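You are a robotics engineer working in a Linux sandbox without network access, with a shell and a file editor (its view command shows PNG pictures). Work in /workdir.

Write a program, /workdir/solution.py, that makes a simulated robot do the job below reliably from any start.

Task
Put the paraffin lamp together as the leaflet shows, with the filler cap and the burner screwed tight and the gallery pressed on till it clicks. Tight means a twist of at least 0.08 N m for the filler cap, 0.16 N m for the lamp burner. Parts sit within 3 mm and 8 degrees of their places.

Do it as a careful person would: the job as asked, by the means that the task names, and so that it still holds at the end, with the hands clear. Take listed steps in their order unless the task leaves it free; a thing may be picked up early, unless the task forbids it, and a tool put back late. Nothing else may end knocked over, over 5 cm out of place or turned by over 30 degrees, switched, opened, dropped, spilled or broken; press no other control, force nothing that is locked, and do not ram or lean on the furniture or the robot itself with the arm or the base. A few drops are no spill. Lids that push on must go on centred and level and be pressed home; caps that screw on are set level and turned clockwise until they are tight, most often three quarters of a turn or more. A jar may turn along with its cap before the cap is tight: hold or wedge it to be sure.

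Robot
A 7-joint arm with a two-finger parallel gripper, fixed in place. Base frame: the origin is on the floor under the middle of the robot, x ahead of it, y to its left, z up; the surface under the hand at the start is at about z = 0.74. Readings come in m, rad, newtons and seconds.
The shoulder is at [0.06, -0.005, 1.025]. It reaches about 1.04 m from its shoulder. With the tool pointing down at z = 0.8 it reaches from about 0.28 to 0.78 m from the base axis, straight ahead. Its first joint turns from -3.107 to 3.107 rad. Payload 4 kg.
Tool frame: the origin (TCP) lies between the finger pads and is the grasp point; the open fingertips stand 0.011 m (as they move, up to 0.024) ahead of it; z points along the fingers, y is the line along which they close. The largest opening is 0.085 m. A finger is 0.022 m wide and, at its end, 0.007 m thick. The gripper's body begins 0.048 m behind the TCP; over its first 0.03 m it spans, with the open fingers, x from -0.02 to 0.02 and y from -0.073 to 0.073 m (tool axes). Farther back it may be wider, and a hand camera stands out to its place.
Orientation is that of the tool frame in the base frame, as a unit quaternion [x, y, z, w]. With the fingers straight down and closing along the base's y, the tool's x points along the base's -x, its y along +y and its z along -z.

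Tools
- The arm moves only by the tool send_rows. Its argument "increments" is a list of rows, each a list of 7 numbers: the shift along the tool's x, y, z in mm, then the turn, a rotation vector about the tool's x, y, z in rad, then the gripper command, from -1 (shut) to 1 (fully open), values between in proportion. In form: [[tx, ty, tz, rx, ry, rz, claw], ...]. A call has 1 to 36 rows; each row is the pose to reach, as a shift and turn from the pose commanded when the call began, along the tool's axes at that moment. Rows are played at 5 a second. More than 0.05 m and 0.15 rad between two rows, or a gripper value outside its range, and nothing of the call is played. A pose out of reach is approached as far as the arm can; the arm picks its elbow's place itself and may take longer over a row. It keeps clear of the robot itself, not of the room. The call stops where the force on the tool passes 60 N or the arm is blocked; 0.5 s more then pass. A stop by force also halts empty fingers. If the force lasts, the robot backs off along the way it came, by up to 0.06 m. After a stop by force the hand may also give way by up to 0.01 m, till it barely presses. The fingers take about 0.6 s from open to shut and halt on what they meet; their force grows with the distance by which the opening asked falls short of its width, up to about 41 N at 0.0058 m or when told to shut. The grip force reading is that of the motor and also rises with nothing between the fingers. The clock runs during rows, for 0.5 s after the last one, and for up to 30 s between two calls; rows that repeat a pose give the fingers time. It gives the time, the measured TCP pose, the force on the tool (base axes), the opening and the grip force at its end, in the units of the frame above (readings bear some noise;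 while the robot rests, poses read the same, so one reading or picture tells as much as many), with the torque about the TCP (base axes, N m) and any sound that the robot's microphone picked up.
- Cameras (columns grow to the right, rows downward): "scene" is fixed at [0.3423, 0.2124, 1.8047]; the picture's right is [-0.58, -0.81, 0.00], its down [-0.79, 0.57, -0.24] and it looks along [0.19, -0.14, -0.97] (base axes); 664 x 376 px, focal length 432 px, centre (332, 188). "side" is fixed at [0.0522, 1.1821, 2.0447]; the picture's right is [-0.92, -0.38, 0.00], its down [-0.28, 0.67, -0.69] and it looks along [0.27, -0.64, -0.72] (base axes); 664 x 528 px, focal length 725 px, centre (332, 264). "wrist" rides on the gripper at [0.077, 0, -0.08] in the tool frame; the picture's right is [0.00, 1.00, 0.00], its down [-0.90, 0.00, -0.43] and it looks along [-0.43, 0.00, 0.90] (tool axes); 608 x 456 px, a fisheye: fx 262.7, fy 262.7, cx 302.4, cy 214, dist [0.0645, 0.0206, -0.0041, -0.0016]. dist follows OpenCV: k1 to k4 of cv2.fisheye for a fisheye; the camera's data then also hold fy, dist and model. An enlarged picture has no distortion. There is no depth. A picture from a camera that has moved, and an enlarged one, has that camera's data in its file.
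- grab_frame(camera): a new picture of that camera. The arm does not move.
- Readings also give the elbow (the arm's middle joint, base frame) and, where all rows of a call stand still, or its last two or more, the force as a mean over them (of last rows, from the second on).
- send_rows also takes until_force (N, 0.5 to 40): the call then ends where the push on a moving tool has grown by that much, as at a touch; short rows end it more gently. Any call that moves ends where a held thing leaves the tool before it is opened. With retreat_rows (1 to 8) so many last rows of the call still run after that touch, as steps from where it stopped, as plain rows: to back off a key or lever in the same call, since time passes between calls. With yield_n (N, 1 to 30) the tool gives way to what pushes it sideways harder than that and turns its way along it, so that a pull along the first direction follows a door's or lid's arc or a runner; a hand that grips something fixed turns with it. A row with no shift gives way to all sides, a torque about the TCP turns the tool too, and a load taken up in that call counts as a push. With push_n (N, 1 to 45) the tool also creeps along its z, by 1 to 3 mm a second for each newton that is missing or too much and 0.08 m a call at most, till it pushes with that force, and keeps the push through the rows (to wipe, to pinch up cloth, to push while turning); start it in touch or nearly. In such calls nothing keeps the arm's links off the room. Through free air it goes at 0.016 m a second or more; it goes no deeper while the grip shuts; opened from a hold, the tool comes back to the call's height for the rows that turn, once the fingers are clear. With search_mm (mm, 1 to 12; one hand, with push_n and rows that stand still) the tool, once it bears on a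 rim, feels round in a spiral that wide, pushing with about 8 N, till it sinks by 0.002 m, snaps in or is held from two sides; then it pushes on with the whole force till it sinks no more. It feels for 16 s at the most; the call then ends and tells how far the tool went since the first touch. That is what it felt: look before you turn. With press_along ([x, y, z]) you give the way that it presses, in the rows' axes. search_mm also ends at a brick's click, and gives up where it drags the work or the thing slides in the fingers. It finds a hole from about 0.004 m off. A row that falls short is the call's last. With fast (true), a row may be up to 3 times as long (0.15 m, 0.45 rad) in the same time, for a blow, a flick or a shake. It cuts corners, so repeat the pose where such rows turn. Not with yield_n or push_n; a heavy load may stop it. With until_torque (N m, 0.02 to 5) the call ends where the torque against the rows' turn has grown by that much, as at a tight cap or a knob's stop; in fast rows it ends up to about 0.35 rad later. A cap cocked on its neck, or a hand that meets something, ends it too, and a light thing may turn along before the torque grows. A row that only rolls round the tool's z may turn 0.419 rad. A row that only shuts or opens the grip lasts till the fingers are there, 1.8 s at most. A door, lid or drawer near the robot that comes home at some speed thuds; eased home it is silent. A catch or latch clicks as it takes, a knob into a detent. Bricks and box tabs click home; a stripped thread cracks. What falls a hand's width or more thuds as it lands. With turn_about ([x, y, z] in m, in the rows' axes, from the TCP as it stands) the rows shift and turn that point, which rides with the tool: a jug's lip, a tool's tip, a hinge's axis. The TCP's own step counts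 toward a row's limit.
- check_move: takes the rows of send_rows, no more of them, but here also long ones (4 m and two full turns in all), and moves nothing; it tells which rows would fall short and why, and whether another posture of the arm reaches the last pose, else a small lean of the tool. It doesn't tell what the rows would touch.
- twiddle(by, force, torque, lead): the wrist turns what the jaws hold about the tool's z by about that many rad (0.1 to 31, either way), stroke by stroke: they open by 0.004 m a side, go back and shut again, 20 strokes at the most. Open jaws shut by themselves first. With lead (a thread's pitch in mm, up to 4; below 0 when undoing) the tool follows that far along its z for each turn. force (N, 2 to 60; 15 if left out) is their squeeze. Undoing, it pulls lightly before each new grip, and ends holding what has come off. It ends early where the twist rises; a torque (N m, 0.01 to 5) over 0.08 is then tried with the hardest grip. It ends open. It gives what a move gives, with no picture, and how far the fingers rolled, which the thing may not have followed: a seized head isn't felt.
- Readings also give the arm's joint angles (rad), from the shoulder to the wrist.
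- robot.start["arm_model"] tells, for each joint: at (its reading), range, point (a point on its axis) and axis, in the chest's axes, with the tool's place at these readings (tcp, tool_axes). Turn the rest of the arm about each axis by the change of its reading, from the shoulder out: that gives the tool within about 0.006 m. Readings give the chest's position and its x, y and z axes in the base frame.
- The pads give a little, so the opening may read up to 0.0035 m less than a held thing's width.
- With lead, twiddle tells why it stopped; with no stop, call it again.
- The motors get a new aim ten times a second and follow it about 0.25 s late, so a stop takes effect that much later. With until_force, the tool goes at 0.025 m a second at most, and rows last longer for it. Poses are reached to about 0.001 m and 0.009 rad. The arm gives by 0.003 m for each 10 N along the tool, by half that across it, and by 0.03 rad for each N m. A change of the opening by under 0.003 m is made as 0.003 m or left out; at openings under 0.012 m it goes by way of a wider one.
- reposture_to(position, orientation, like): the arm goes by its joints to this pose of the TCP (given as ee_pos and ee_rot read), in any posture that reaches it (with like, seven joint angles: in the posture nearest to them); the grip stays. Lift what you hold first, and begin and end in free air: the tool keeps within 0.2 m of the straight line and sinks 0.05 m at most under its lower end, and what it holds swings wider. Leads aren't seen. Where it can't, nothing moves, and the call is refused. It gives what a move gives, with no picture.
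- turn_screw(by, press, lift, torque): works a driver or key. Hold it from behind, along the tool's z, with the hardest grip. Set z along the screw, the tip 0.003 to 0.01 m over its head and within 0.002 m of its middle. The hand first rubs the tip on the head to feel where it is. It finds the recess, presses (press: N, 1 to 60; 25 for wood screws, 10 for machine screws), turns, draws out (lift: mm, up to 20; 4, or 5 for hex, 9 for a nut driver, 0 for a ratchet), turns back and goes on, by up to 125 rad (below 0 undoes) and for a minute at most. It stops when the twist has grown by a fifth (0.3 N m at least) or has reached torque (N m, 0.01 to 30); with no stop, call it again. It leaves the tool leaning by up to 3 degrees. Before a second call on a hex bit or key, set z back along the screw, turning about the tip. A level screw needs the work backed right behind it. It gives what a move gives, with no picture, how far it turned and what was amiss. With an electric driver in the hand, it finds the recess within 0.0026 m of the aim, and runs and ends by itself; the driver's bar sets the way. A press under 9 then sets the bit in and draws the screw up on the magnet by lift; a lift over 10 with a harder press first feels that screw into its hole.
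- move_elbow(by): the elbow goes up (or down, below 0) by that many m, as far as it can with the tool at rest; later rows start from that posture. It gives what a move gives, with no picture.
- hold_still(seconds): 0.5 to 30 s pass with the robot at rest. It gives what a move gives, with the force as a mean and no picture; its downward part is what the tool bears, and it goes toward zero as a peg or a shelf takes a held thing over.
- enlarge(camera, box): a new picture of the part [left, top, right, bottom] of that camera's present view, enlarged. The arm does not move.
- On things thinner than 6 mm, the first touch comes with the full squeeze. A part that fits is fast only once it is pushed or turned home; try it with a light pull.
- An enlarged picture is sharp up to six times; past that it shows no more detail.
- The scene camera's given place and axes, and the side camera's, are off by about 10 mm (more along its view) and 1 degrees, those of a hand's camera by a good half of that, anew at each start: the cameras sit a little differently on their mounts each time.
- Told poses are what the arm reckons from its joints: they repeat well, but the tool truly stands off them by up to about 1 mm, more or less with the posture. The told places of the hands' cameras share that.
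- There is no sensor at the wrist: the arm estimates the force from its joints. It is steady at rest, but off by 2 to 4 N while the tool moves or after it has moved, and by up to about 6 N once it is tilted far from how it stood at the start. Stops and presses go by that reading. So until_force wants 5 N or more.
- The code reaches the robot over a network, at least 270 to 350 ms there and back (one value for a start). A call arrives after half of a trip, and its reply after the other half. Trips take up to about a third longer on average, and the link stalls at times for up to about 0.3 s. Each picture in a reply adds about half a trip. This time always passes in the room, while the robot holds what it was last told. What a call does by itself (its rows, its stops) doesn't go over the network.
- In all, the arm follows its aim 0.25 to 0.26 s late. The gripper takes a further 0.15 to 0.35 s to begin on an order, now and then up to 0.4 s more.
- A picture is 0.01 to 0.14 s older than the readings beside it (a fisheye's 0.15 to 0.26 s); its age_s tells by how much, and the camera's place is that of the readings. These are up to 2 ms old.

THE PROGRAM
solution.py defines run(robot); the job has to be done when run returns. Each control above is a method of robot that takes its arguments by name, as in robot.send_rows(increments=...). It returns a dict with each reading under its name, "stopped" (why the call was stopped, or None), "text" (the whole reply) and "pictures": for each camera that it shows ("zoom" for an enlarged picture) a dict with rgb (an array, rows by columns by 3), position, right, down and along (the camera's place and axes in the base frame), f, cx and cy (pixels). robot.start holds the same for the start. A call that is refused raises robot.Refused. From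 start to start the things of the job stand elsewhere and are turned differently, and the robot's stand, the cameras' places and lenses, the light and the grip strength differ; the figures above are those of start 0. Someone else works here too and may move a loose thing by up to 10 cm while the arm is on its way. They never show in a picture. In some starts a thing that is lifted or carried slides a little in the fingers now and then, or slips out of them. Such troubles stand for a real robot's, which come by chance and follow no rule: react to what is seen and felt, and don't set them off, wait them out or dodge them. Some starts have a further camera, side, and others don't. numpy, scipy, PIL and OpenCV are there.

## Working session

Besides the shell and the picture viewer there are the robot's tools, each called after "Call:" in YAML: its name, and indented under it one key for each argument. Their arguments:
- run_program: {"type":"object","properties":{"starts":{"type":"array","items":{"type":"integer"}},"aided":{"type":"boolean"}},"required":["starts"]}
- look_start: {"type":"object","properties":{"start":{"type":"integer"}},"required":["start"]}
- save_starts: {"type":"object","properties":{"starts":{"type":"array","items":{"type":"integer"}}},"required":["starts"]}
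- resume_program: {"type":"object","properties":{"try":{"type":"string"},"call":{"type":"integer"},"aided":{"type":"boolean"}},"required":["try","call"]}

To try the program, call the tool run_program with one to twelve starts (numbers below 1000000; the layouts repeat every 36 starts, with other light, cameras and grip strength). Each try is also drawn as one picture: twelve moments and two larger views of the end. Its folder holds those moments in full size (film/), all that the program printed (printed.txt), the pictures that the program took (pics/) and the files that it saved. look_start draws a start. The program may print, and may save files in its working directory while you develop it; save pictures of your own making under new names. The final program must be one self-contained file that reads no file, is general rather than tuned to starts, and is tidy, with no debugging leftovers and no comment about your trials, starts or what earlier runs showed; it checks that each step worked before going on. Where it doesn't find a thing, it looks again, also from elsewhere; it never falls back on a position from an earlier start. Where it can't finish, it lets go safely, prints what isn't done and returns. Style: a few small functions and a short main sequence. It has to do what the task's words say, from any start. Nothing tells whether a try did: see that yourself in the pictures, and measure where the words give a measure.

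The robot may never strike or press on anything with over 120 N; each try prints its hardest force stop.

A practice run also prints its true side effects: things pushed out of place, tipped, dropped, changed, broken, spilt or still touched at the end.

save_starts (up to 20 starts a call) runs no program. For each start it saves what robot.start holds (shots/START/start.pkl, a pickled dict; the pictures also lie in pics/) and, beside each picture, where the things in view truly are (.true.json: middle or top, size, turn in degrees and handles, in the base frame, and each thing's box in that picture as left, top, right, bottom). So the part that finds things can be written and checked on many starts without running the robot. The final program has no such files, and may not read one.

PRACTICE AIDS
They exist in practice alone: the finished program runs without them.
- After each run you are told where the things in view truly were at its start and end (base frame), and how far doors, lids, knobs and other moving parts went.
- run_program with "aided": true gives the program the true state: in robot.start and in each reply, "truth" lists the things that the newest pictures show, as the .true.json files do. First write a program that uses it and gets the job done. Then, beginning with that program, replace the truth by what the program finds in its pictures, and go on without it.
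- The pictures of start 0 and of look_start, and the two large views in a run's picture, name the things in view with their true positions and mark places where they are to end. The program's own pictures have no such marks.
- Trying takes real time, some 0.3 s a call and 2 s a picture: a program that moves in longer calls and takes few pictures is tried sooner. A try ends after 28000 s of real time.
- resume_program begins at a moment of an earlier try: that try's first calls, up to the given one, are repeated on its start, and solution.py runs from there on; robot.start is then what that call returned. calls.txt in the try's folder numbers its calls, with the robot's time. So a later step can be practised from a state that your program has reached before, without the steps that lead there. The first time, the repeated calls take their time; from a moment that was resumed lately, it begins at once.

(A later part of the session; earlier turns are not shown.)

```bash
cd /workdir && cat solution.py
```

```text
"""Assemble the paraffin lamp, guided by the wrist camera.

Every part is a solid of revolution, so its pose is found by laying its rims and silhouette over
the edges in a picture. Part sizes are in mm, everything else in m and rad.
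"""
from contextlib import suppress
from dataclasses import dataclass, field
from itertools import cycle, product

import cv2
import numpy as np
from scipy.optimize import least_squares, minimize
from scipy.spatial.transform import Rotation

MM = 1e-3
UP = np.array([0, 0, 1.0])
TABLE = 0.74
SHOULDER = np.array([0.06, 0, 1.025])
WRIST_REACH, WRIST_TO_TCP = 0.695, 0.31
OPEN = 0.085
LENS = np.array([0.077, 0, -0.08])
LENS_AXES = np.array([[0, 1, 0], [-0.902, 0, -0.432], [-0.432, 0, 0.902]])
SURE, LIKELY = 0.5, 0.35  # shares of a part's outline that a picture has to show
PITCH = 2.5  # of both threads, mm
BRISK, GENTLE = 0.04, 0.0025  # lengths of a row; a brisk pull on a part that sits on the lamp drags the lamp along
TURNS = np.arange(-2.4, 2.41, 0.2)  # the hand's yaws, counted from the line out from the shoulder
# Rows of places to view the table from: distance from the shoulder, lean, yaws.
SURVEY = [(0.37, 0.1, (-0.75, -0.25, 0.25, 0.75)), (0.50, 0.25, (0.8, 0.4, 0, -0.4, -0.8)), (0.68, 0.55, (-0.68, -0.34, 0, 0.34, 0.68))]


@dataclass(eq=False)
class Part:
    name: str
    profile: list  # corners (radius, height) of its section
    marks: list  # rims (radius, height) that show from above
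    width: float = 0  # where it is gripped
    depth: float = 0  # how far below its top the fingertips go
    seat: float = 0  # height of its foot in the finished lamp
    loose: float = 0  # how much higher it rests before it is screwed or pressed home
    torque: float = 0  # least twist, N m
    lean: float = 0  # least lean of the hand, rad

    def __post_init__(self):
        self.profile = np.array(self.profile, float)
        self.radius, self.height = self.profile.max(0) * MM
        self.width, self.depth, self.seat, self.loose = np.array([self.width, self.depth, self.seat, self.loose]) * MM
        section = cv2.fillPoly(np.zeros((1400, 800), np.uint8), [np.int32(self.profile * 10 + [0, 10])], 1)
        self.section = cv2.erode(section, np.ones((5, 5)))


FOUNT = Part("fount", [(0, 0), (60, 0), (69.8, 43), (69.6, 67.5), (61.3, 73), (61.3, 75.7), (16.7, 76), (16.8, 87.3), (15.8, 88), (13.5, 88), (13.5, 76), (6.9, 76), (6.9, 127.8), (5.8, 129), (3.9, 129), (3.9, 90), (0, 90)], [(61.3, 72), (69.6, 64)])
NECK = Part("filler neck", [(4.9, 76), (7.25, 76), (7.25, 84.8), (6.25, 86), (4.9, 86)], [])
CAP = Part("filler cap", [(0, 0), (11.8, 0), (11.7, 12.2), (9.5, 13.8), (5.5, 14.7), (0, 15)], [(11.8, 9)], 24, 12, 77, 4.5, 0.08)
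WICK = Part("wick sleeve", [(7.6, 0), (11.4, 0), (11.4, 30), (11.2, 30), (11.2, 53.8), (10, 55), (7.6, 55)], [(7.6, 55), (11.3, 54)], 23, 24, 76)
BURNER = Part("lamp burner", [(17, 0), (21.4, 0), (21.4, 16.3), (26.1, 16.3), (26, 28.2), (15, 28.2), (15, 48.8), (14, 50), (12.1, 50), (12.1, 12), (17, 12)], [(12.1, 50), (15, 49), (26, 29)], 30, 16, 76.5, 5.8, 0.16)
SPREADER = Part("flame spreader", [(0, 0), (2.3, 0), (2.5, 17), (7, 17), (7.2, 34.2), (9.9, 34.2), (9.9, 36.1), (0, 36.1)], [(9.9, 39.8)], 20, 13, 110.5)
RING = Part("shade ring", [(15.6, 0), (56, 0), (56.7, 11), (54.4, 11), (53.4, 9.8), (53.2, 3.7), (46.7, 3.7), (46.7, 0), (21.8, 0), (21.8, 11.8), (15.6, 11.8)], [(15.6, 12), (21.8, 12), (56.7, 11), (46.7, 3.7)], 43.6, 10.5, 105)
GALLERY = Part("chimney gallery", [(15.8, 0), (25.9, 0), (25.9, 20), (23.9, 20), (22.1, 18.1), (22.1, 5), (15.5, 5)], [(25.9, 20), (15.5, 5), (22.5, 19)], 52, 16, 116.5, 1.6)
CHIMNEY = Part("glass chimney", [(19, 0), (21, 0), (21, 22), (25.5, 38), (25.5, 47), (18, 68), (18, 130), (15.8, 130), (15.8, 68), (23, 47), (23, 38), (19, 22)], [(18, 130), (15.8, 130)], 36, 30, 121.5)
SHADE = Part("white lamp shade", [(49, 0), (52, 0), (56.5, 28), (49.5, 50), (28.8, 75), (28.8, 85.5), (25.5, 85.8), (26, 73.2), (47, 49), (53.5, 28)], [(25.6, 85.5), (56.5, 28)], 57, 11, 108, lean=0.8)
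SMOKE = Part("smoke cap", [(0, 0), (14, 0), (14, 9.4), (19.8, 9.4), (19.8, 21.9), (21.6, 21.9), (21.9, 22.8), (17, 26.5), (9, 29), (0, 30)], [(21.9, 22.8)], 43, 22, 243)
PARTS = [CAP, WICK, BURNER, SPREADER, RING, GALLERY, CHIMNEY, SHADE, SMOKE]  # in the leaflet's order


# ---------------------------------------------------------------- geometry

def unit(v):
    return v / np.linalg.norm(v, axis=-1, keepdims=True)


def heading(yaw):
    return np.array([np.cos(yaw), np.sin(yaw), 0])


def azimuth(p, origin=SHOULDER):
    return np.arctan2(p[1] - origin[1], p[0] - origin[0])


def level(p, z):
    return np.r_[p[:2], z]


def apart(p, q):
    return np.linalg.norm((p - q)[..., :2], axis=-1)


def tool_axes(yaw, lean):
    """Fingers down and the camera toward `yaw`, then tipped that way by `lean`."""
    return Rotation.from_euler("yz", [-lean, yaw]).as_matrix() @ np.diag([1.0, -1, -1])


def fingertip(width):
    """How far the fingertips stand ahead of the TCP at this opening."""
    return np.sqrt(0.0568 ** 2 - (width / 2 - 0.00544) ** 2) - 0.03203


@dataclass(eq=False)
class Body:
    """A part in a pose: the middle of its foot, and axes whose z runs up through it."""
    part: Part
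    foot: np.ndarray
    axes: np.ndarray = field(default_factory=lambda: np.eye(3))

    @property
    def top(self):
        return self.foot + self.axes[:, 2] * self.part.height

    def moved(self, shift, turn=np.eye(3)):
        return Body(self.part, shift + turn @ self.foot, turn @ self.axes)

    def hull(self, margin):
        rims = [(r * MM + margin) * heading(a) + UP * z * MM for r, z in self.part.profile for a in np.arange(12) * np.pi / 6]
        return self.foot + np.array(rims) @ self.axes.T

    def contains(self, points):
        x, y, z = np.moveaxis(np.float32((points - self.foot) @ self.axes * 1e4), -1, 0)
        return cv2.remap(self.part.section, np.hypot(x, y), z + 10, cv2.INTER_NEAREST) > 0

    def edges(self, eye):
        """Short strokes (pairs of points) along the sharp rims and the silhouette, seen from `eye`."""
        x, y, height = (eye - self.foot) @ self.axes / MM
        distance, corners = np.hypot(x, y), self.part.profile
        sides = np.roll(corners, -1, 0) - corners
        normals = unit(sides[:, ::-1] * [1, -1])
        spacing, strokes = 0.7 + corners.max() / 60, []
        for (r, z), side, before, after in zip(corners, sides, np.roll(normals, 1, 0), normals):
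            a = np.linspace(0, 2 * np.pi, int(2 * np.pi * r / spacing), endpoint=False)
            first, second = (n[0] * (distance * np.cos(a) - r) + n[1] * (height - z) > 0 for n in (before, after))
            strokes += [[(r, z, t), (r, z, t + 0.01)] for t in a[(first != second) | first & (before @ after < 0.8)]]
            graze = (r - after[1] * (height - z) / after[0]) / distance if after[0] > 0.01 else 1
            if abs(graze) < 1:
                along = np.arange(0.3, np.hypot(*side), spacing) / np.hypot(*side)
                strokes += [[(*((r, z) + t * side), way * np.arccos(graze)) for t in (u, u + 0.01)] for u in along for way in (-1, 1)]
        r, z, a = np.moveaxis(np.array(strokes), -1, 0)
        a = a + np.arctan2(y, x)
        return self.foot + np.stack([r * np.cos(a), r * np.sin(a), z], -1) @ self.axes.T * MM


# ---------------------------------------------------------------- vision

def edge_field(rgb, blur):
    """Edge strength, as a vector at twice the edge's angle so that its polarity drops out."""
    img = cv2.GaussianBlur(rgb.astype(np.float32), (0, 0), blur)
    gx, gy = cv2.Sobel(img, -1, 1, 0) / 8, cv2.Sobel(img, -1, 0, 1) / 8
    xx, yy, xy = (gx * gx).sum(2), (gy * gy).sum(2), (gx * gy).sum(2)
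    return np.dstack([xx - yy, 2 * xy]) / (xx + yy + 1)[..., None] ** 0.75


def sample(img, pixels):
    return cv2.remap(img, np.float32(pixels), None, cv2.INTER_LINEAR)


class View:
    """A wrist picture, with the hand's pose and opening when it was taken."""

    def __init__(self, picture, arm):
        self.picture, self.p, self.R, self.width = picture, arm.p, arm.R, arm.width
        self.size = np.array(picture["rgb"].shape[1::-1])
        self.edges = edge_field(picture["rgb"], 1.0)
        self.correct(arm.trim)

    def correct(self, trim):
        self.eye = self.p + self.R @ (LENS + trim[:3])
        self.axes = Rotation.from_rotvec(trim[3:]).as_matrix() @ LENS_AXES @ self.R.T

    def pixels(self, points):
        d, lens = (points - self.eye) @ self.axes.T, self.picture
        if "dist" in lens:
            r = np.hypot(d[..., 0], d[..., 1]) + 1e-9
            t = np.arctan2(r, d[..., 2])
            scale = t * np.polyval([*lens["dist"][::-1], 1], t * t) / r
        else:
            scale = 1 / np.maximum(d[..., 2], MM)
        return d[..., :2] * scale[..., None] * lens["f"] + [lens["cx"], lens["cy"]]

    def in_hand(self, points):
        x, y, z = np.moveaxis((points - self.p) @ self.R, -1, 0)
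        y, z = abs(y) - self.width / 2, z - fingertip(self.width)
        finger = (abs(x) < 0.0115) & (z < MM) & (y > -0.3 * MM) & (y < 0.009 - z / 3)
        return finger | (abs(x) < 0.02) & (z < -0.042) & (y < 0.04) & ((y > -0.01) | (z < -0.062))

    def outline(self, bodies, others=()):
        """The strokes of `bodies` that nothing hides, and their directions in the picture."""
        strokes = np.concatenate([body.edges(self.eye) for body in bodies])
        rays = self.eye - strokes[:, :1]
        rays = strokes[:, :1] + unit(rays) * np.arange(0.6 * MM, np.linalg.norm(rays, axis=2).min(), 0.8 * MM)[:, None]
        hidden = np.any([self.in_hand(rays)] + [body.contains(rays) for body in [*bodies, *others]], (0, 2))
        pixels = self.pixels(strokes)
        shown = ~hidden & (pixels[:, 0] > 0).all(1) & (pixels[:, 0] < self.size).all(1)
        a, b = unit(pixels[shown, 1] - pixels[shown, 0]).T
        return strokes[shown, 0], np.stack([b * b - a * a, -2 * a * b], 1)

    def rim_map(self, rims, grid, cell):
        """For each grid point, how well level circles (radius, height) about it lie on edges."""
        total = 0
        for r, z in rims:
            e = edge_field(sample(self.picture["rgb"], self.pixels(grid + UP * z * MM)), 0.7)
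            n = int(r * MM / cell) + 2
            y, x = np.mgrid[-n:n + 1, -n:n + 1]
            ring, a = np.maximum(0, 1 - abs(np.hypot(x, y) - r * MM / cell)), 2 * np.arctan2(y, x)
            total += (cv2.filter2D(e[..., 0], -1, ring * np.cos(a)) + cv2.filter2D(e[..., 1], -1, ring * np.sin(a))) / ring.sum()
        return total / len(rims)


def match(views, bodies, reach, others=(), step=0.9, play=np.inf):
    """Shift and tilt `bodies` as one till their outline lies on the pictures' edges.

    `reach` is how far to search along the first body's x, y and z (mm) and about its x and y
    (degrees); 0 keeps that fixed. A change as large as `play` (same units) halves a pose's merit.
    Gives the first body's new pose and the share of the outline seen.
    """
    body = bodies[0]
    lever = max(body.part.height, body.part.radius)
    scale = np.r_[1, 1, 1, [np.radians(lever / MM)] * 2]
    reach, play = reach * scale, play * scale
    free, limit = np.eye(5)[reach > 0], np.maximum(reach[reach > 0] + 1, 3)
    outlines = [(view, *view.outline(bodies, others)) for view in views]
    outlines = [o for o in outlines if len(o[1]) > 20]
    if not outlines:
        return body, 0

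    def motion(x):
        x = x @ free * MM
        turn = Rotation.from_rotvec(x[:, 3:] / lever @ body.axes.T[:2]).as_matrix()
        return body.top + x[:, :3] @ body.axes.T - turn @ body.top, turn

    def support(x, fields, count, most=np.inf):
        (shift, turn), total = motion(x), 0
        for (view, points, ways), edges in zip(outlines, fields):
            some = np.s_[::1 + len(points) // count]
            pixels = view.pixels(points[some] @ turn.transpose(0, 2, 1) + shift[:, None])
            total += (sample(edges, pixels) * ways[some]).sum(2).clip(-most, most).mean(1)
        return total / len(outlines)

    def merit(x, fields, count):
        return support(x, fields, count) / (1 + ((x @ free / play) ** 2).sum(1))

    def polish(x):
        simplex = np.vstack([x, x + 0.3 * np.eye(len(x))])
        return minimize(lambda x: -merit(x[None], sharp, 900)[0], x, method="Nelder-Mead", bounds=np.c_[-limit, limit], options=dict(initial_simplex=simplex, xatol=0.02, fatol=0.002))

    sharp = [view.edges for view, *_ in outlines]
    soft = [cv2.GaussianBlur(v.edges, (0, 0), 0.4 * step * MM * v.picture["f"] / np.linalg.norm(body.top - v.eye)) for v, *_ in outlines]
    grid = np.array(list(product(*[np.arange(-(r // step), r // step + 1) * step for r in reach[reach > 0]])))
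    scores = np.concatenate([merit(batch, soft, 200) for batch in np.array_split(grid, 1 + len(grid) // 1000)])
    best = min((polish(x) for x in (grid[scores.argmax()], 0 * grid[0])), key=lambda result: result.fun)
    shift, turn = motion(best.x[None])
    return body.moved(shift[0], turn[0]), support(best.x[None], sharp, 900, 3)[0] / 3


def reconcile(views, founts):
    """Correct the camera's mount so that all views agree on where the fount stands.

    Gives that trim (a shift and a turn), the fount and the largest disagreement that is left.
    """
    collar = UP * 0.085
    rays = [view.axes @ (fount.foot + collar - view.eye) for view, fount in zip(views, founts)]

    def gaps(x):
        for view in views:
            view.correct(x[:6])
        return np.ravel([view.eye + ray @ view.axes - collar - x[6:] for view, ray in zip(views, rays)])

    x = least_squares(lambda x: np.r_[gaps(x) / (0.3 * MM), x[:3] / 0.006, x[3:6] / 0.012], np.r_[np.zeros(6), founts[0].foot], x_scale=0.01, loss="soft_l1").x
    return x[:6], Body(FOUNT, x[6:]), abs(gaps(x)).max()


def table_map(views, rims, grid, cell):
    """Rim support over the whole table, each view counting where it looks steeply down."""
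    total = weights = 0
    for view in views:
        coarse = grid[::4, ::4] + UP * rims[0][1] * MM
        u, v = np.moveaxis(view.pixels(coarse), -1, 0)
        weight = np.exp(-(apart(coarse, view.eye) / 0.25) ** 2) * (12 < v) * (v < 262) * (abs(u - 304) < 270)
        weight = cv2.resize(weight, grid.shape[1::-1])
        weight *= weight > 0.15
        x, y, w, h = cv2.boundingRect(np.uint8(weight > 0))
        box, score = np.s_[max(0, y - 50):y + h + 50, max(0, x - 50):x + w + 50], np.zeros_like(weight)
        score[box] = view.rim_map(rims, grid[box], cell)
        total, weights = total + weight * score, weights + weight
    return total / (weights + 0.3)


def spot(views, part, table, taken):
    """The likeliest place where `part` stands, away from the `taken` (centre, radius) circles."""
    cell = 1.4 * MM
    x, y = np.meshgrid(np.arange(0.26, 1.04, cell), np.arange(-0.7, 0.7, cell))
    grid = np.dstack([x, y, 0 * x + table + 3 * MM])
    score, found = table_map(views, part.marks, grid, cell), []
    for centre, radius in taken:
< truncated lines 291-477 >
... and down."""
        arm, z = self.arm, max(self.headroom(lean), p[2])
        arm.rise(z)
        arm.move(within_reach(level(p, z), yaw, lean), yaw, lean)
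        if p[2] < z - 0.002 and not arm.stopped:
            arm.approach(p)

    # ------------------------------------------------------------ finding things

    def survey(self):
        """Take pictures of the whole table, each time from somewhat other places."""
        views, shift = [], next(self.survey_shifts)
        for radius, lean, yaws in SURVEY:
            for yaw in np.add(yaws, shift):
                self.travel(level(SHOULDER, TABLE + 0.31 + self.hang(lean)) + radius * heading(yaw), yaw, lean)
                views.append(self.arm.look())
        return views

    def spot_parts(self, views):
        for view in views:
            view.correct(self.arm.trim)
        taken = [(self.lamp, FOUNT.radius + 0.011)]
        for part in (SHADE, RING, BURNER, SMOKE, GALLERY, WICK, SPREADER, CAP, CHIMNEY):
            if part not in self.fitted:
                self.loose[part] = spot(views, part, self.lamp[2], taken + self.misses[part])
                taken.append((self.loose[part].foot, part.radius + 0.011))

    def calibrate(self, fount, tolerance):
        """Look at the fount from all round to learn its place and how the camera sits on the hand."""
        arm, yaw, top = self.arm, azimuth(fount.foot), fount.foot + UP * 0.19
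        out, side = heading(yaw), heading(yaw + np.pi / 2)
        poses = [(top + UP * 0.06 - 0.04 * out, 0, 0), (top, 1.9, 0), (top, 0, 0), (top, -1.9, 0), (top - 0.077 * out + 0.05 * side, 0, 0), (top - 0.077 * out - 0.05 * side, 0, 0), (top - 0.05 * out, 0, 0.7)]
        views, sightings = [], []
        for p, turn, lean in poses:
            self.travel(p, yaw + turn, lean)
            views.append(arm.look([fount], 0.03))
            rough = match(views[-1:], [fount], (40, 40, 24, 0, 0), step=2)[0]
            found, score = match(views[-1:], [rough], (3, 3, 6, 0, 0))
            if score < SURE:
                self.misses[FOUNT].append((fount.foot, 0.01))
                return False
            sightings.append(found)
        fount = reconcile(views, sightings)[1]
        trim, fount, misfit = reconcile(views, [match([view], [fount], (3, 3, 6, 0, 0))[0] for view in views])
        if misfit > tolerance:
            return False
        arm.trim, self.lamp = trim, fount.foot
        return self.find_filler(views[0])

    def find_filler(self, view):
        spots = self.lamp + 0.048 * np.array([heading(a) for a in np.arange(0, 2 * np.pi, 0.12)])
        neck, score = max((match([view], [Body(NECK, p)], (3, 3, 0, 0, 0), self.carried()) for p in spots), key=lambda f: f[1])
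        self.filler = neck.foot - self.lamp
        return score > SURE

    def find_all(self):
        """Views that disagree once may mean a moved fount; if they go on, it is the arm's own error."""
        for tolerance in (2, 4, 6, 8):
            views = self.survey()
            if self.calibrate(spot(views, FOUNT, TABLE, self.misses[FOUNT]), tolerance * MM):
                self.spot_parts(views)
                return True
        return False

    def find_lamp(self):
        """Measure the lamp's place anew; if it isn't there, search the table for it."""
        view = self.arm.look(self.built(), 0.01)
        fount, score = match([view], self.built(), (10, 10, 0, 0, 0), self.carried())
        if score < SURE:
            widest = self.home(SHADE if SHADE in self.fitted else FOUNT)
            self.lamp = level(spot(self.survey(), widest.part, widest.foot[2], []).foot, self.lamp[2])
            return False
        self.lamp = fount.foot
        return bool(self.fitted) or self.find_filler(view)

    def sits(self, want, slack):
        """Look, from up to three sides, whether a part stands upright where it is wanted."""
        arm, part, views = self.arm, want.part, []
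        for side in (0, 0.035, -0.07):
            if side:
                self.travel(arm.aim[0] + side * heading(arm.yaw + np.pi / 2) + UP * 0.02, arm.yaw, arm.lean)
            views.append(arm.look([want], 0.012))
            body, score = match(views, [want], (5, 5, 7, 0.1, 0.1), self.built())
            self.loose[part] = Body(part, body.top - UP * part.height) if score > SURE else None
            off = body.foot - want.foot
            if score > SURE and np.hypot(*off[:2]) < slack and abs(off[2]) < 2.5 * MM and body.axes[2, 2] > np.cos(0.07):
                return True
        return False

    # ------------------------------------------------------------ handling parts

    def pose_for(self, body, turns=TURNS):
        """The yaw and lean for taking a part, so that it can still be held upright over the lamp."""
        part = body.part
        above = Body(part, level(self.home(part).foot, self.top() + 0.015))
        out = azimuth(above.foot)
        leans = [lean for lean in np.arange(part.lean, 1.15, 0.1) if overreach(grasp_point(above, out, lean), out, lean) < 0.01]
        hopeful = [turn for turn in turns if sum(abs(turn - bad) < 0.7 for bad in self.bad_turns[part]) < 2]
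        return choose_pose(body, leans or [1.1], self.others(part), hopeful or turns)

    def pick(self, part):
        """Look at a loose part from above and take it, the shade ring between its spokes."""
        guess, aside = self.loose.pop(part), 0
        yaw, lean = self.pose_for(guess)
        over = guess.top + UP * 0.16 - tool_axes(yaw, lean) @ LENS
        self.travel(within_reach(level(over, max(over[2], self.lamp[2] + 0.18)), yaw, lean), yaw, lean)
        view = self.arm.look([guess], 0.015)
        body, score = match([view], [guess], (14, 14, 3, 0, 0), self.built())
        if score < SURE:
            self.misses[part].append((guess.foot, 0.01))
            return False
        if part is RING:
            spoke = find_spoke(view, body)
            yaw, lean = self.pose_for(body, (spoke - azimuth(body.foot)) % (np.pi / 3) + np.arange(-2, 2) * np.pi / 3)
            aside = 0.004 * np.cos(3 * (yaw - spoke)) * heading(yaw)
        return self.grip(body, view, yaw, lean, aside)

    def grip(self, body, first_view, yaw, lean, aside):
        """Close in on a part by two more looks, grip it and lift it clear of what it stood on."""
        arm, part = self.arm, body.part
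        arm.jaws(opening(part))
        hover = grasp_point(body, yaw, lean) + aside + UP * (part.depth + 0.015)
        arm.move(within_reach(level(hover, arm.aim[0][2]), yaw, lean), yaw, lean)
        arm.approach(hover)
        view = arm.look([body], 0.008)
        foot = match([first_view, view], [body], (4, 4, 6, 0, 0), self.built())[0].foot
        body, score = match([view], [Body(part, level(foot, max(foot[2], self.lamp[2])))], (3, 3, 0, 0, 0), self.built())
        if score > LIKELY:
            arm.approach(grasp_point(body, yaw, lean) + aside)
            body, score = match([arm.look([body], 0.005)], [body], (3, 3, 0, 0, 0), self.built())
        if score > LIKELY and arm.p[2] < grasp_point(body, yaw, lean)[2] + 0.003:
            arm.jaws(0)
        if abs(arm.width + MM - part.width) > 3 * MM:
            self.bad_turns[part].append(yaw - azimuth(body.foot))
            return False
        self.loose[part] = body
        self.gripped = self.held = Body(part, body.foot - arm.p, tool_axes(yaw, 0) * [1, -1, -1]).moved(np.zeros(3), arm.R.T)
        self.held.foot[1] = 0  # the jaws centre what they grip
        arm.move(arm.aim[0] + UP * 0.035, step=GENTLE if apart(body.foot, self.lamp) < FOUNT.radius else BRISK)
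        return self.holds()

    def holds(self):
        """Whether the part is still between the fingers; if not, it has to be looked for again."""
        if self.arm.width < self.held.part.width - 5 * MM:
            del self.loose[self.held.part]
            self.held = None
        return bool(self.held)

    def check_hold(self):
        """Measure how the part sits in the fingers now; false if it has slipped out or doesn't show."""
        arm, part = self.arm, self.held.part
        view = arm.look(self.carried(), 0.011)
        if not self.holds():
            return False
        guesses, reach = [hold.moved(arm.p, arm.R) for hold in {self.gripped, self.held}], (4, 0.1, part.depth / MM, 0.1, 10)
        body, score = max((match([view], [guess], reach, self.built(), step=1.1, play=(5, 5, 40, 10, 10)) for guess in guesses), key=lambda f: f[1])
        if score > LIKELY:
            self.held = body.moved(-arm.p).moved(np.zeros(3), arm.R.T)
        return score > LIKELY

    def holding_pose(self, foot, yaw):
        """The hand's pose that stands the held part upright on `foot`."""
        lean = np.arctan2(self.held.axes[0, 2], -self.held.axes[2, 2])
        return foot - tool_axes(yaw, lean) @ self.held.foot, yaw, lean

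    def lower(self, foot):
        """Feel the held part down onto `foot`; false if something stops it higher up."""
        arm, yaw, slack = self.arm, self.arm.yaw, (3 if self.held.part.torque else 5) * MM
        if arm.move(*self.holding_pose(foot + UP * 0.003, yaw), step=GENTLE, until_force=7):
            arm.move(*self.holding_pose(foot - UP * 0.003, yaw), step=0.0006, until_force=6)
        self.check_hold()
        return not self.held or self.carried()[0].foot[2] < foot[2] + slack

    def let_go(self, part):
        if self.held:
            self.loose[part], self.held = self.carried()[0], None
        self.arm.jaws(opening(part))
        self.arm.rise(self.arm.p[2] + (0.08 if part is SHADE else part.depth + 0.02))

    def put_back(self):
        """Set what is held down where it was taken from."""
        if self.held:
            place = self.loose[self.held.part]
            yaw = choose_pose(place, [max(0, self.arm.lean)], self.others(place.part))[0]
            self.travel(*self.holding_pose(place.foot + UP * 0.04, yaw))
            self.lower(place.foot)
            self.let_go(place.part)

    def seat_for(self, part):
        """Where the part's foot has to go; the smoke cap meets the chimney's own top halfway."""
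        foot = self.home(part, part.loose).foot
        if part is SMOKE:
            glass = self.home(CHIMNEY)
            glass, score = match([self.arm.look([glass], 0.005)], [glass], (4, 4, 0, 0.1, 0.1), [self.home(SHADE), *self.carried()])
            if score > LIKELY:
                return level((glass.top + foot) / 2, foot[2])
        return foot

    def insert(self, part):
        """Carry the held part to the lamp and set it in its place, a little aside if it catches."""
        for nudge in ((0, 0), (0, 0), (1.2, 0), (-1.2, 0), (0, 1.2), (0, -1.2)):
            goal = self.home(part, part.loose)
            yaw = choose_pose(goal, [max(0, self.arm.lean)], self.others(part))[0] if part is CAP else azimuth(goal.foot)
            back = 0 if part is SHADE else part.radius + 0.04
            self.travel(*self.holding_pose(level(goal.foot, self.top() + 0.012) - back * heading(yaw), yaw))
            if self.check_hold() and self.find_lamp():
                seat = self.seat_for(part)
                foot = seat + np.r_[nudge, 0] * MM
                above = self.holding_pose(level(foot, self.top() + 0.012), yaw)
                self.arm.move(*above)
                if self.lower(foot):
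                    self.let_go(part)
                    return self.sits(Body(part, seat), 3 * MM)
                self.arm.move(*above, step=GENTLE)
            if not self.held:
                break
        return False

    def screw(self, part):
        """Turn the part down its thread and tighten it; false if the thread never took."""
        arm, body = self.arm, self.loose[part]
        yaw, swing = azimuth(body.foot), 1.0
        if part is CAP:
            yaw, swing = yaw + (azimuth(body.foot, self.lamp) - yaw + np.pi / 2) % np.pi - np.pi / 2, 0.7
        p = grasp_point(Body(part, level(body.foot, self.home(part, part.loose).foot[2])), yaw, 0)
        self.travel(p + UP * 0.02, yaw + swing, 0)
        sunk, stops = 0, 0
        while stops < 3 and sunk < part.loose + 1.5 * PITCH * MM:
            arm.move(p - UP * min(sunk, part.loose), yaw + swing, 0)
            sunk += max(0.1, arm.twiddle(2 * swing)) / (2 * np.pi) * PITCH * MM
            if arm.stopped:
                stops += 3 if sunk > part.loose else 1
        if stops:
            arm.move(p - UP * min(sunk, part.loose), yaw + swing / 2, 0)
            arm.jaws(0)
            # Pressing down keeps the fount from turning along. A weak grip creeps, so it has to roll farther.
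            rolls = np.arange(-0.12, 18.5 / np.clip(arm.squeeze, 23, 40), 0.03).clip(0).tolist()
            arm.stroke([(0, roll) for roll in rolls], push_n=12, until_torque=4 * part.torque)
        arm.jaws(opening(part))
        arm.rise(arm.p[2] + part.depth + 0.02)
        return stops > 0

    def press(self, part):
        """Push the part's rim with both fingertips till it clicks; the arm's give sets the force."""
        arm = self.arm
        for depth in (21, 24, 27):
            touch = self.loose[part].top + UP * fingertip(0.04)
            self.travel(touch + UP * 0.02, azimuth(touch), 0)
            arm.jaws(0.04)
            arm.approach(touch + UP * 0.002)
            reply = arm.stroke([(depth * share, 0) for share in (0.25, 0.5, 0.75, 1, 1, 1, 0.5, 0)])
            arm.rise(touch[2] + 0.02)
            arm.jaws(opening(part))
            if "snap" in reply["text"]:
                return True
            if not self.sits(self.home(part, part.loose), 4 * MM):
                break
        return False

    def fit(self, part):
        """Put one part in its place, finding and picking it anew if it was lost on the way."""
        for _ in range(8):
            if not self.loose.get(part):
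                self.arm.jaws(opening(part))
                self.spot_parts(self.survey())
            if self.pick(part) and self.insert(part):
                if not part.loose:
                    return True
                if self.screw(part) if part.torque else self.press(part):
                    return self.sits(self.home(part), 6 * MM)
            self.put_back()
        return False

    def assemble(self):
        for part in PARTS:
            if not self.fit(part):
                return
            self.fitted.append(part)
            del self.loose[part]

    def withdraw(self):
        self.put_back()
        self.arm.jaws(OPEN)
        self.arm.rise(self.headroom(0) + 0.02)
        self.arm.move(self.arm.p - 0.08 * heading(azimuth(self.arm.p)) + UP * 0.03)


def run(robot):
    job = Job(robot)
    try:
        job.arm.unfold()
        if job.find_all():
            job.assemble()
    except robot.Refused as refusal:
        print("The robot refused a move:", refusal)
    job.withdraw()
    missing = [part.name for part in PARTS if part not in job.fitted]
    print("Not done: " + ", ".join(missing) if missing else "The lamp is assembled.")
```

View /workdir/v/m.png

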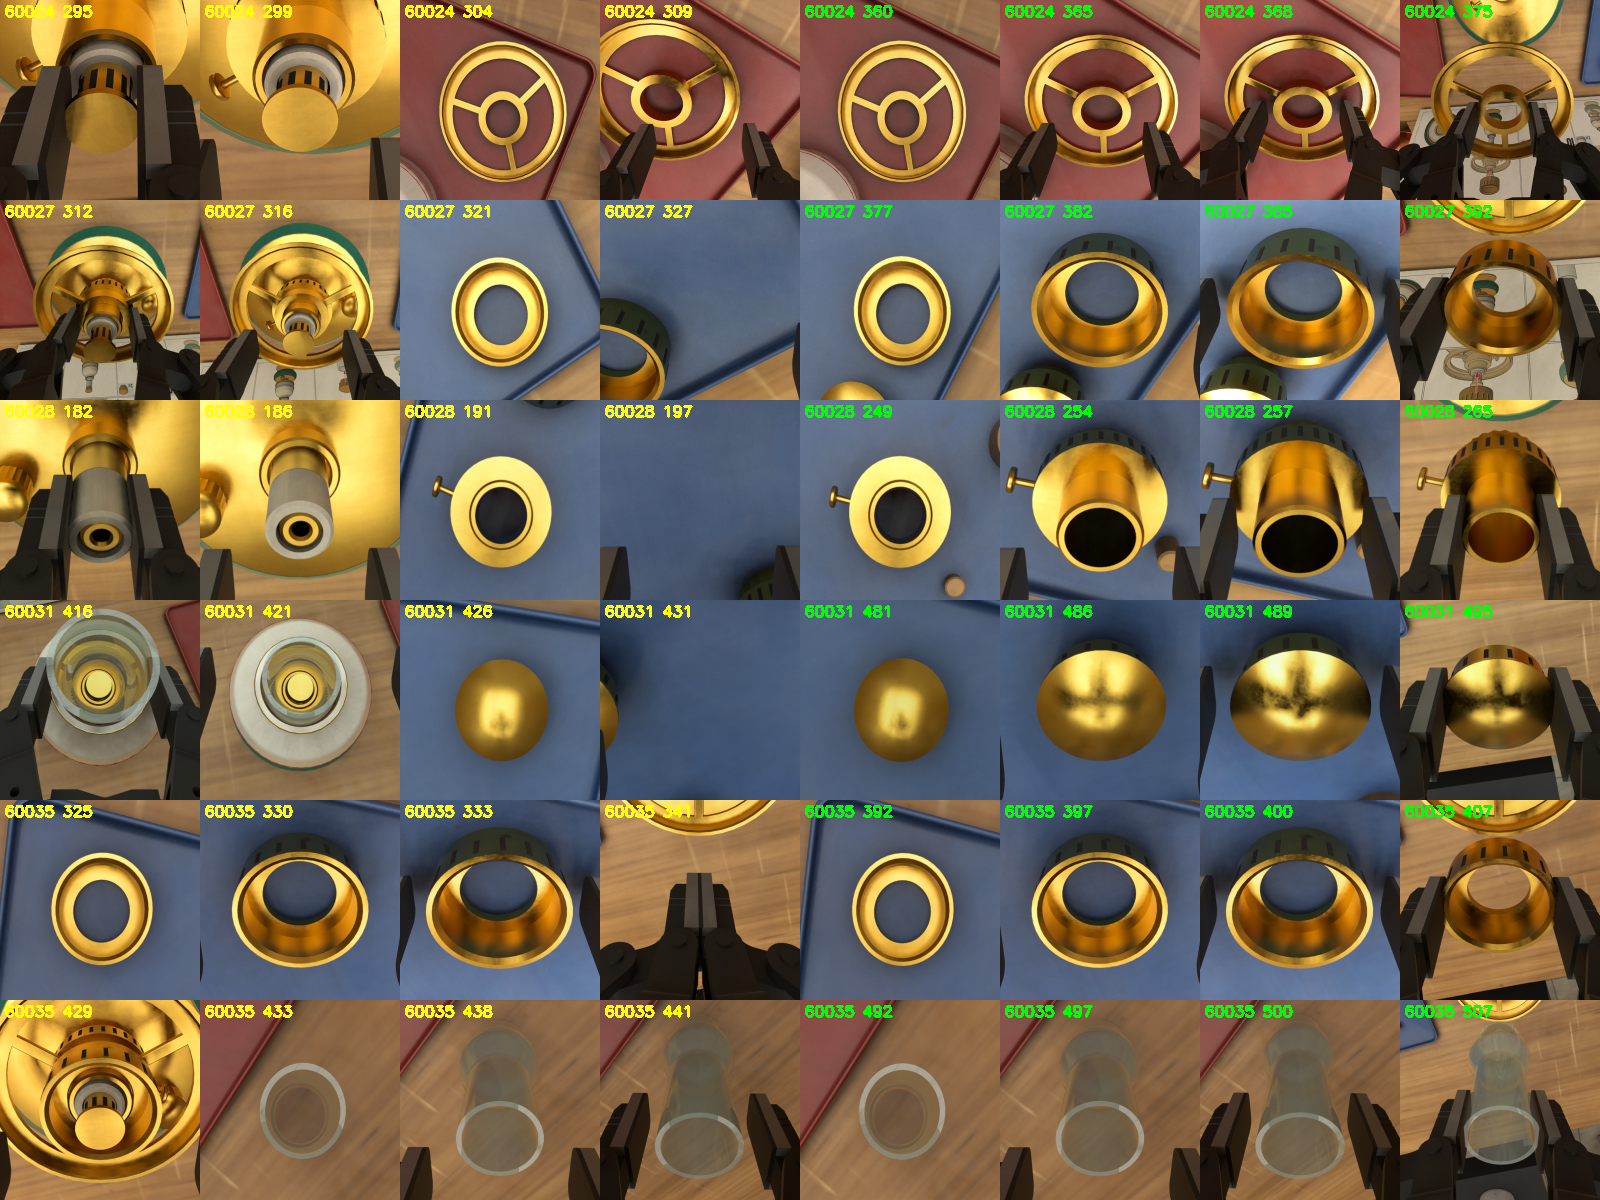

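```bash
cd /workdir && sed -n 288,480p solution.py; cat dev/retry.py
```

```text
    grid = np.dstack([x, y, 0 * x + table + 3 * MM])
    score, found = table_map(views, part.marks, grid, cell), []
    for centre, radius in taken:
        score[apart(grid, centre) < radius] = 0
    for _ in range(12 if part is CHIMNEY else 4):
        body = Body(part, grid.reshape(-1, 3)[score.argmax()])
        nearest = sorted(views, key=lambda view: np.linalg.norm(view.pixels(body.top) - (304, 150)))[:3]
        match_, seen = match(nearest, [body], (2, 2, 3, 0, 0))
        found.append((match_, seen + score.max() / 6))
        score[apart(grid, body.foot) < 0.015] = 0
    return max(found, key=lambda f: f[1])[0]


def find_spoke(view, ring):
    """The heading of one of the shade ring's three spokes."""
    angles = np.arange(180) * np.pi / 90
    circles = np.array([[r * MM * heading(a) for a in angles] for r in range(30, 44, 2)])
    colours = sample(view.picture["rgb"], view.pixels(ring.foot + circles + UP * 0.004)).mean(0)
    return np.angle(((colours - np.median(colours, 0)) ** 2).sum(1) @ np.exp(3j * angles)) / 3


# ---------------------------------------------------------------- arm

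def overreach(p, yaw, lean):
    return np.linalg.norm(p - WRIST_TO_TCP * tool_axes(yaw, lean)[:, 2] - SHOULDER) - WRIST_REACH


def within_reach(p, yaw, lean):
    while overreach(p, yaw, lean) > 0.015:
        p = p - 0.005 * heading(azimuth(p))
    return p


def opening(part):
    return part.width + 0.014


def grasp_point(body, yaw, lean):
    part, R = body.part, tool_axes(yaw, lean)
    edge = 0.0077 * min(1, lean / 0.8)
    return body.top + UP * ((0.011 - edge) * np.sin(lean) - part.depth) + edge * R[:, 0] - fingertip(part.width) * R[:, 2]


def clearance(p, R, width, bodies):
    """The least gap between the hand, taken as a set of balls, and the bodies, taken as posts."""
    half, tip = width / 2 / MM, fingertip(width) / MM
    fingers = [(0, s * y, z, r) for s in (-1, 1) for y, z, r in ((half + 2, tip - 12, 12), (half + 18, tip - 50, 16), (half / 2 + 32, -55, 20))]
    balls = np.array(fingers + [(0, 0, -70, 24), (0, 0, -110, 45), (0, 0, -170, 50), (0, 0, -240, 50), (82, 0, -92, 24), (55, 0, -150, 45), (-48, 0, -120, 24)]) * MM
    centres = p + balls[:, :3] @ R.T
    posts = [(b.foot + b.axes[:, 2] * z * MM, r * MM) for b in bodies for r, z in b.part.profile]
    return min((np.hypot(np.maximum(0, apart(centres, top) - r), np.maximum(0, centres[:, 2] - top[2])) - balls[:, 3]).min() for top, r in posts)


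def choose_pose(body, leans, others, turns=TURNS):
    """The yaw and lean for holding `body` that keep clear of the `others` and within reach."""
    def merit(pose):
        p = grasp_point(body, *pose)
        gap = clearance(p, tool_axes(*pose), opening(body.part), others)
        strain = max(0, overreach(p, *pose), overreach(p + UP * 0.05, *pose))
        return min(gap, 0.02) / 0.01 - strain / 0.004 - 0.2 * abs(pose[0] - azimuth(body.foot)) - pose[1]

    return max(product(azimuth(body.foot) + np.array(turns), leans), key=merit)


class Arm:
    """Moves and pictures in the base frame. Rows count from the commanded pose, kept in `aim`."""

    def __init__(self, robot):
        self.robot, self.claw, self.trim = robot, 1.0, np.zeros(6)
        self.read(robot.start)

    def read(self, reply, aim=None):
        self.p, self.R = np.array(reply["ee_pos"]), Rotation.from_quat(reply["ee_rot"]).as_matrix()
        self.width, self.squeeze, self.stopped = reply["grip_width"], reply["finger_force"], reply["stopped"]
        if aim is None or self.stopped or np.linalg.norm(aim[0] - self.p) > 4 * MM:
            self.aim = self.p, self.R
        else:
            drift = Rotation.from_matrix(aim[1].T @ self.R).as_rotvec()
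            self.aim = aim[0] + 0.1 * (self.p - aim[0]), aim[1] @ Rotation.from_rotvec(0.1 * drift).as_matrix()
        if aim is None or self.stopped:
            turn = np.arctan2(self.R[0, 1], -self.R[1, 1]) - azimuth(self.p)
            self.yaw = azimuth(self.p) + (turn + np.pi) % (2 * np.pi) - np.pi
            self.lean = np.arctan2(self.R[2, 0], -self.R[2, 2])
        return reply

    def move(self, p, yaw=None, lean=None, step=BRISK, **how):
        """Go straight to a pose; false if the robot stopped on the way."""
        start = np.r_[self.aim[0], self.yaw, self.lean]
        goal = np.r_[p, self.yaw if yaw is None else yaw, self.lean if lean is None else lean]
        count = int(np.ceil(max(1, np.linalg.norm((goal - start)[:3]) / step, np.linalg.norm((goal - start)[3:]) / 0.12)))
        path = np.linspace(start, goal, count + 1)[1:]
        for first in range(0, count, 24):
            (origin, axes), rows = self.aim, []
            for pose in path[first:first + 24]:
                turn = Rotation.from_matrix(axes.T @ tool_axes(*pose[3:])).as_rotvec()
                rows.append([*(axes.T @ (pose[:3] - origin) / MM).tolist(), *turn.tolist(), self.claw])
            self.yaw, self.lean = pose[3:]
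            self.read(self.robot.send_rows(increments=rows, **how), (pose[:3], tool_axes(*pose[3:])))
            if self.stopped:
                return False
        return True

    def approach(self, p):
        """Move till something is touched; a stop is tried once more, as the force reading is noisy."""
        return self.move(p, until_force=10) or self.move(p, until_force=10)

    def rise(self, z):
        for _ in range(3):
            if self.p[2] < z - 0.004:
                self.move(within_reach(level(self.aim[0], z), self.yaw, self.lean))

    def stroke(self, steps, **how):
        """Play rows that only advance (mm) and roll along the fingers."""
        rows = [[0, 0, advance, 0, 0, roll, self.claw] for advance, roll in steps]
        return self.read(self.robot.send_rows(increments=rows, **how), None if how else self.aim)

    def jaws(self, width):
        self.claw = float(np.clip(2 * width / OPEN - 1, -1, 1))
        self.stroke([(0, 0)])

    def twiddle(self, angle):
        """One clockwise stroke on a thread; gives the angle that the fingers rolled."""
        reply = self.read(self.robot.twiddle(by=angle, force=20, torque=0.16, lead=PITCH))
        self.claw = min(1, 2 * self.width / OPEN - 1)
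        return reply["fingers rolled"]

    def unfold(self):
        """Go up, and by the joints into the posture with the elbow high and the camera facing out."""
        self.rise(1.14)
        for yaw in (-0.6, 0, 0.6):
            p, R = level(SHOULDER, 1.14) + 0.45 * heading(yaw), Rotation.from_matrix(tool_axes(yaw, 0.2))
            with suppress(self.robot.Refused):
                self.read(self.robot.reposture_to(position=p.tolist(), orientation=R.as_quat().tolist(), like=[yaw, 0.7, 0, 1.3, 0, 0.9, 0]))
                return

    def look(self, bodies=(), margin=0.0):
        """Settle and take a wrist picture, enlarged round `bodies` if any are given."""
        self.read(self.robot.hold_still(seconds=0.5), self.aim)
        if bodies:
            whole = View(self.robot.start["pictures"]["wrist"], self)
            pixels = whole.pixels(np.concatenate([body.hull(margin) for body in bodies]))
            middle = np.clip((pixels.min(0) + pixels.max(0)) / 2, 20, whole.size - 20)
            half = np.clip(np.ptp(pixels, axis=0).max() / 2 + 6, 38, 220)
            box = np.r_[np.maximum(middle - half, 0), np.minimum(middle + half, whole.size)]
            reply = self.robot.enlarge(camera="wrist", box=box.tolist())
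        else:
            reply = self.robot.grab_frame(camera="wrist")
        picture = reply["pictures"]["zoom" if bodies else "wrist"]
        return View(picture, self)


# ---------------------------------------------------------------- the job

class Job:
    """What is known of the table: the lamp, the parts fitted, those still loose and the one held."""

    def __init__(self, robot):
        self.arm = Arm(robot)
        self.lamp, self.filler = UP * TABLE, np.zeros(3)
        self.fitted, self.loose = [], {}
        self.gripped = self.held = None  # in the tool's frame: as it was taken, and as it was last seen
        self.misses = {part: [] for part in [FOUNT, *PARTS]}
        self.bad_turns = {part: [] for part in PARTS}
        self.survey_shifts = cycle((0, 0.15, -0.15))

    def home(self, part, rise=0.0):
        return Body(part, self.lamp + (self.filler if part is CAP else 0) + UP * (part.seat + rise))

    def built(self):
        return [self.home(part) for part in [FOUNT, *self.fitted]]

    def top(self):
        return max(body.top[2] for body in self.built())

    def others(self, part):
        return self.built() + [body for body in self.loose.values() if body and body.part is not part]

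    def carried(self):
        return [self.held.moved(self.arm.p, self.arm.R)] if self.held else []

    def hang(self, lean):
        """How far the hand, with what it holds, reaches below the TCP on its way to this lean."""
        return max([0.03] + [-(tool_axes(0, a) @ self.held.foot)[2] for a in (lean, self.arm.lean) if self.held])

    def headroom(self, lean):
        """The height at which the hand passes over the lamp and the loose parts."""
        return max(self.top(), self.lamp[2] + 0.145) + self.hang(lean) + 0.012

    def travel(self, p, yaw, lean):
        """Go up, across above everything, and down."""
        arm, z = self.arm, max(self.headroom(lean), p[2])
        arm.rise(z)
        arm.move(within_reach(level(p, z), yaw, lean), yaw, lean)
import sys,glob,os,cv2,numpy as np
S=200; rows=[]
for run in sorted(sum([glob.glob('/workdir/runs/'+a) for a in sys.argv[1:]],[])):
    fs=sorted(f for f in glob.glob(run+'/pics/*.png') if not os.path.basename(f).startswith('000'))
    for i in range(15,len(fs)):
        if fs[i].endswith('wrist.png') and fs[i-1].endswith('zoom.png'):
            nxt=[f for f in fs[i:] if f.endswith('zoom.png')][:4]; tiles=[]
            for f in fs[i-4:i]+nxt:
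                im=cv2.imread(f); h,w=im.shape[:2]; s=S/max(h,w); im=cv2.resize(im,(int(w*s),int(h*s)),interpolation=cv2.INTER_AREA)
                t=np.zeros((S,S,3),np.uint8); t[:im.shape[0],:im.shape[1]]=im
                cv2.putText(t,run[-5:]+' '+os.path.basename(f)[:3],(4,16),0,0.5,(0,255,255) if f not in nxt else (0,255,0),2); tiles.append(t)
            rows.append(np.hstack(tiles+[np.zeros((S,S,3),np.uint8)]*(8-len(tiles))))
cv2.imwrite('/workdir/v/m.png',np.vstack(rows)); print(len(rows))
```

```bash
cd /workdir && ls runs/069_start60035; sed -n '285,306p;392,403p' runs/069_start60035/calls.txt | cut -c1-260; cat runs/069_start60035/printed.txt | tail -20
```

```text
calls.txt
film
film.png
pics
printed.txt
solution.py
285 682.9 s send_rows
286 684.3 s hold_still
287 684.7 s enlarge
288 687.2 s send_rows
289 688.6 s hold_still
290 689.0 s enlarge
291 691.5 s send_rows
292 692.6 s send_rows
293 693.4 s send_rows
294 695.6 s send_rows
295 699.1 s send_rows
296 700.2 s send_rows
297 701.6 s hold_still
298 702.0 s enlarge
299 703.8 s send_rows
300 705.6 s send_rows
301 707.6 s send_rows
302 709.1 s hold_still
303 709.5 s grab_frame
304 712.3 s send_rows
305 713.7 s hold_still
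306 714.1 s grab_frame
392 860.6 s send_rows
393 862.0 s hold_still
394 862.5 s enlarge
395 864.9 s send_rows
396 866.3 s send_rows
397 867.8 s send_rows
398 869.7 s send_rows
399 872.1 s send_rows
400 873.5 s hold_still
401 873.9 s grab_frame
402 876.0 s send_rows
403 877.5 s hold_still
The lamp is assembled.
```

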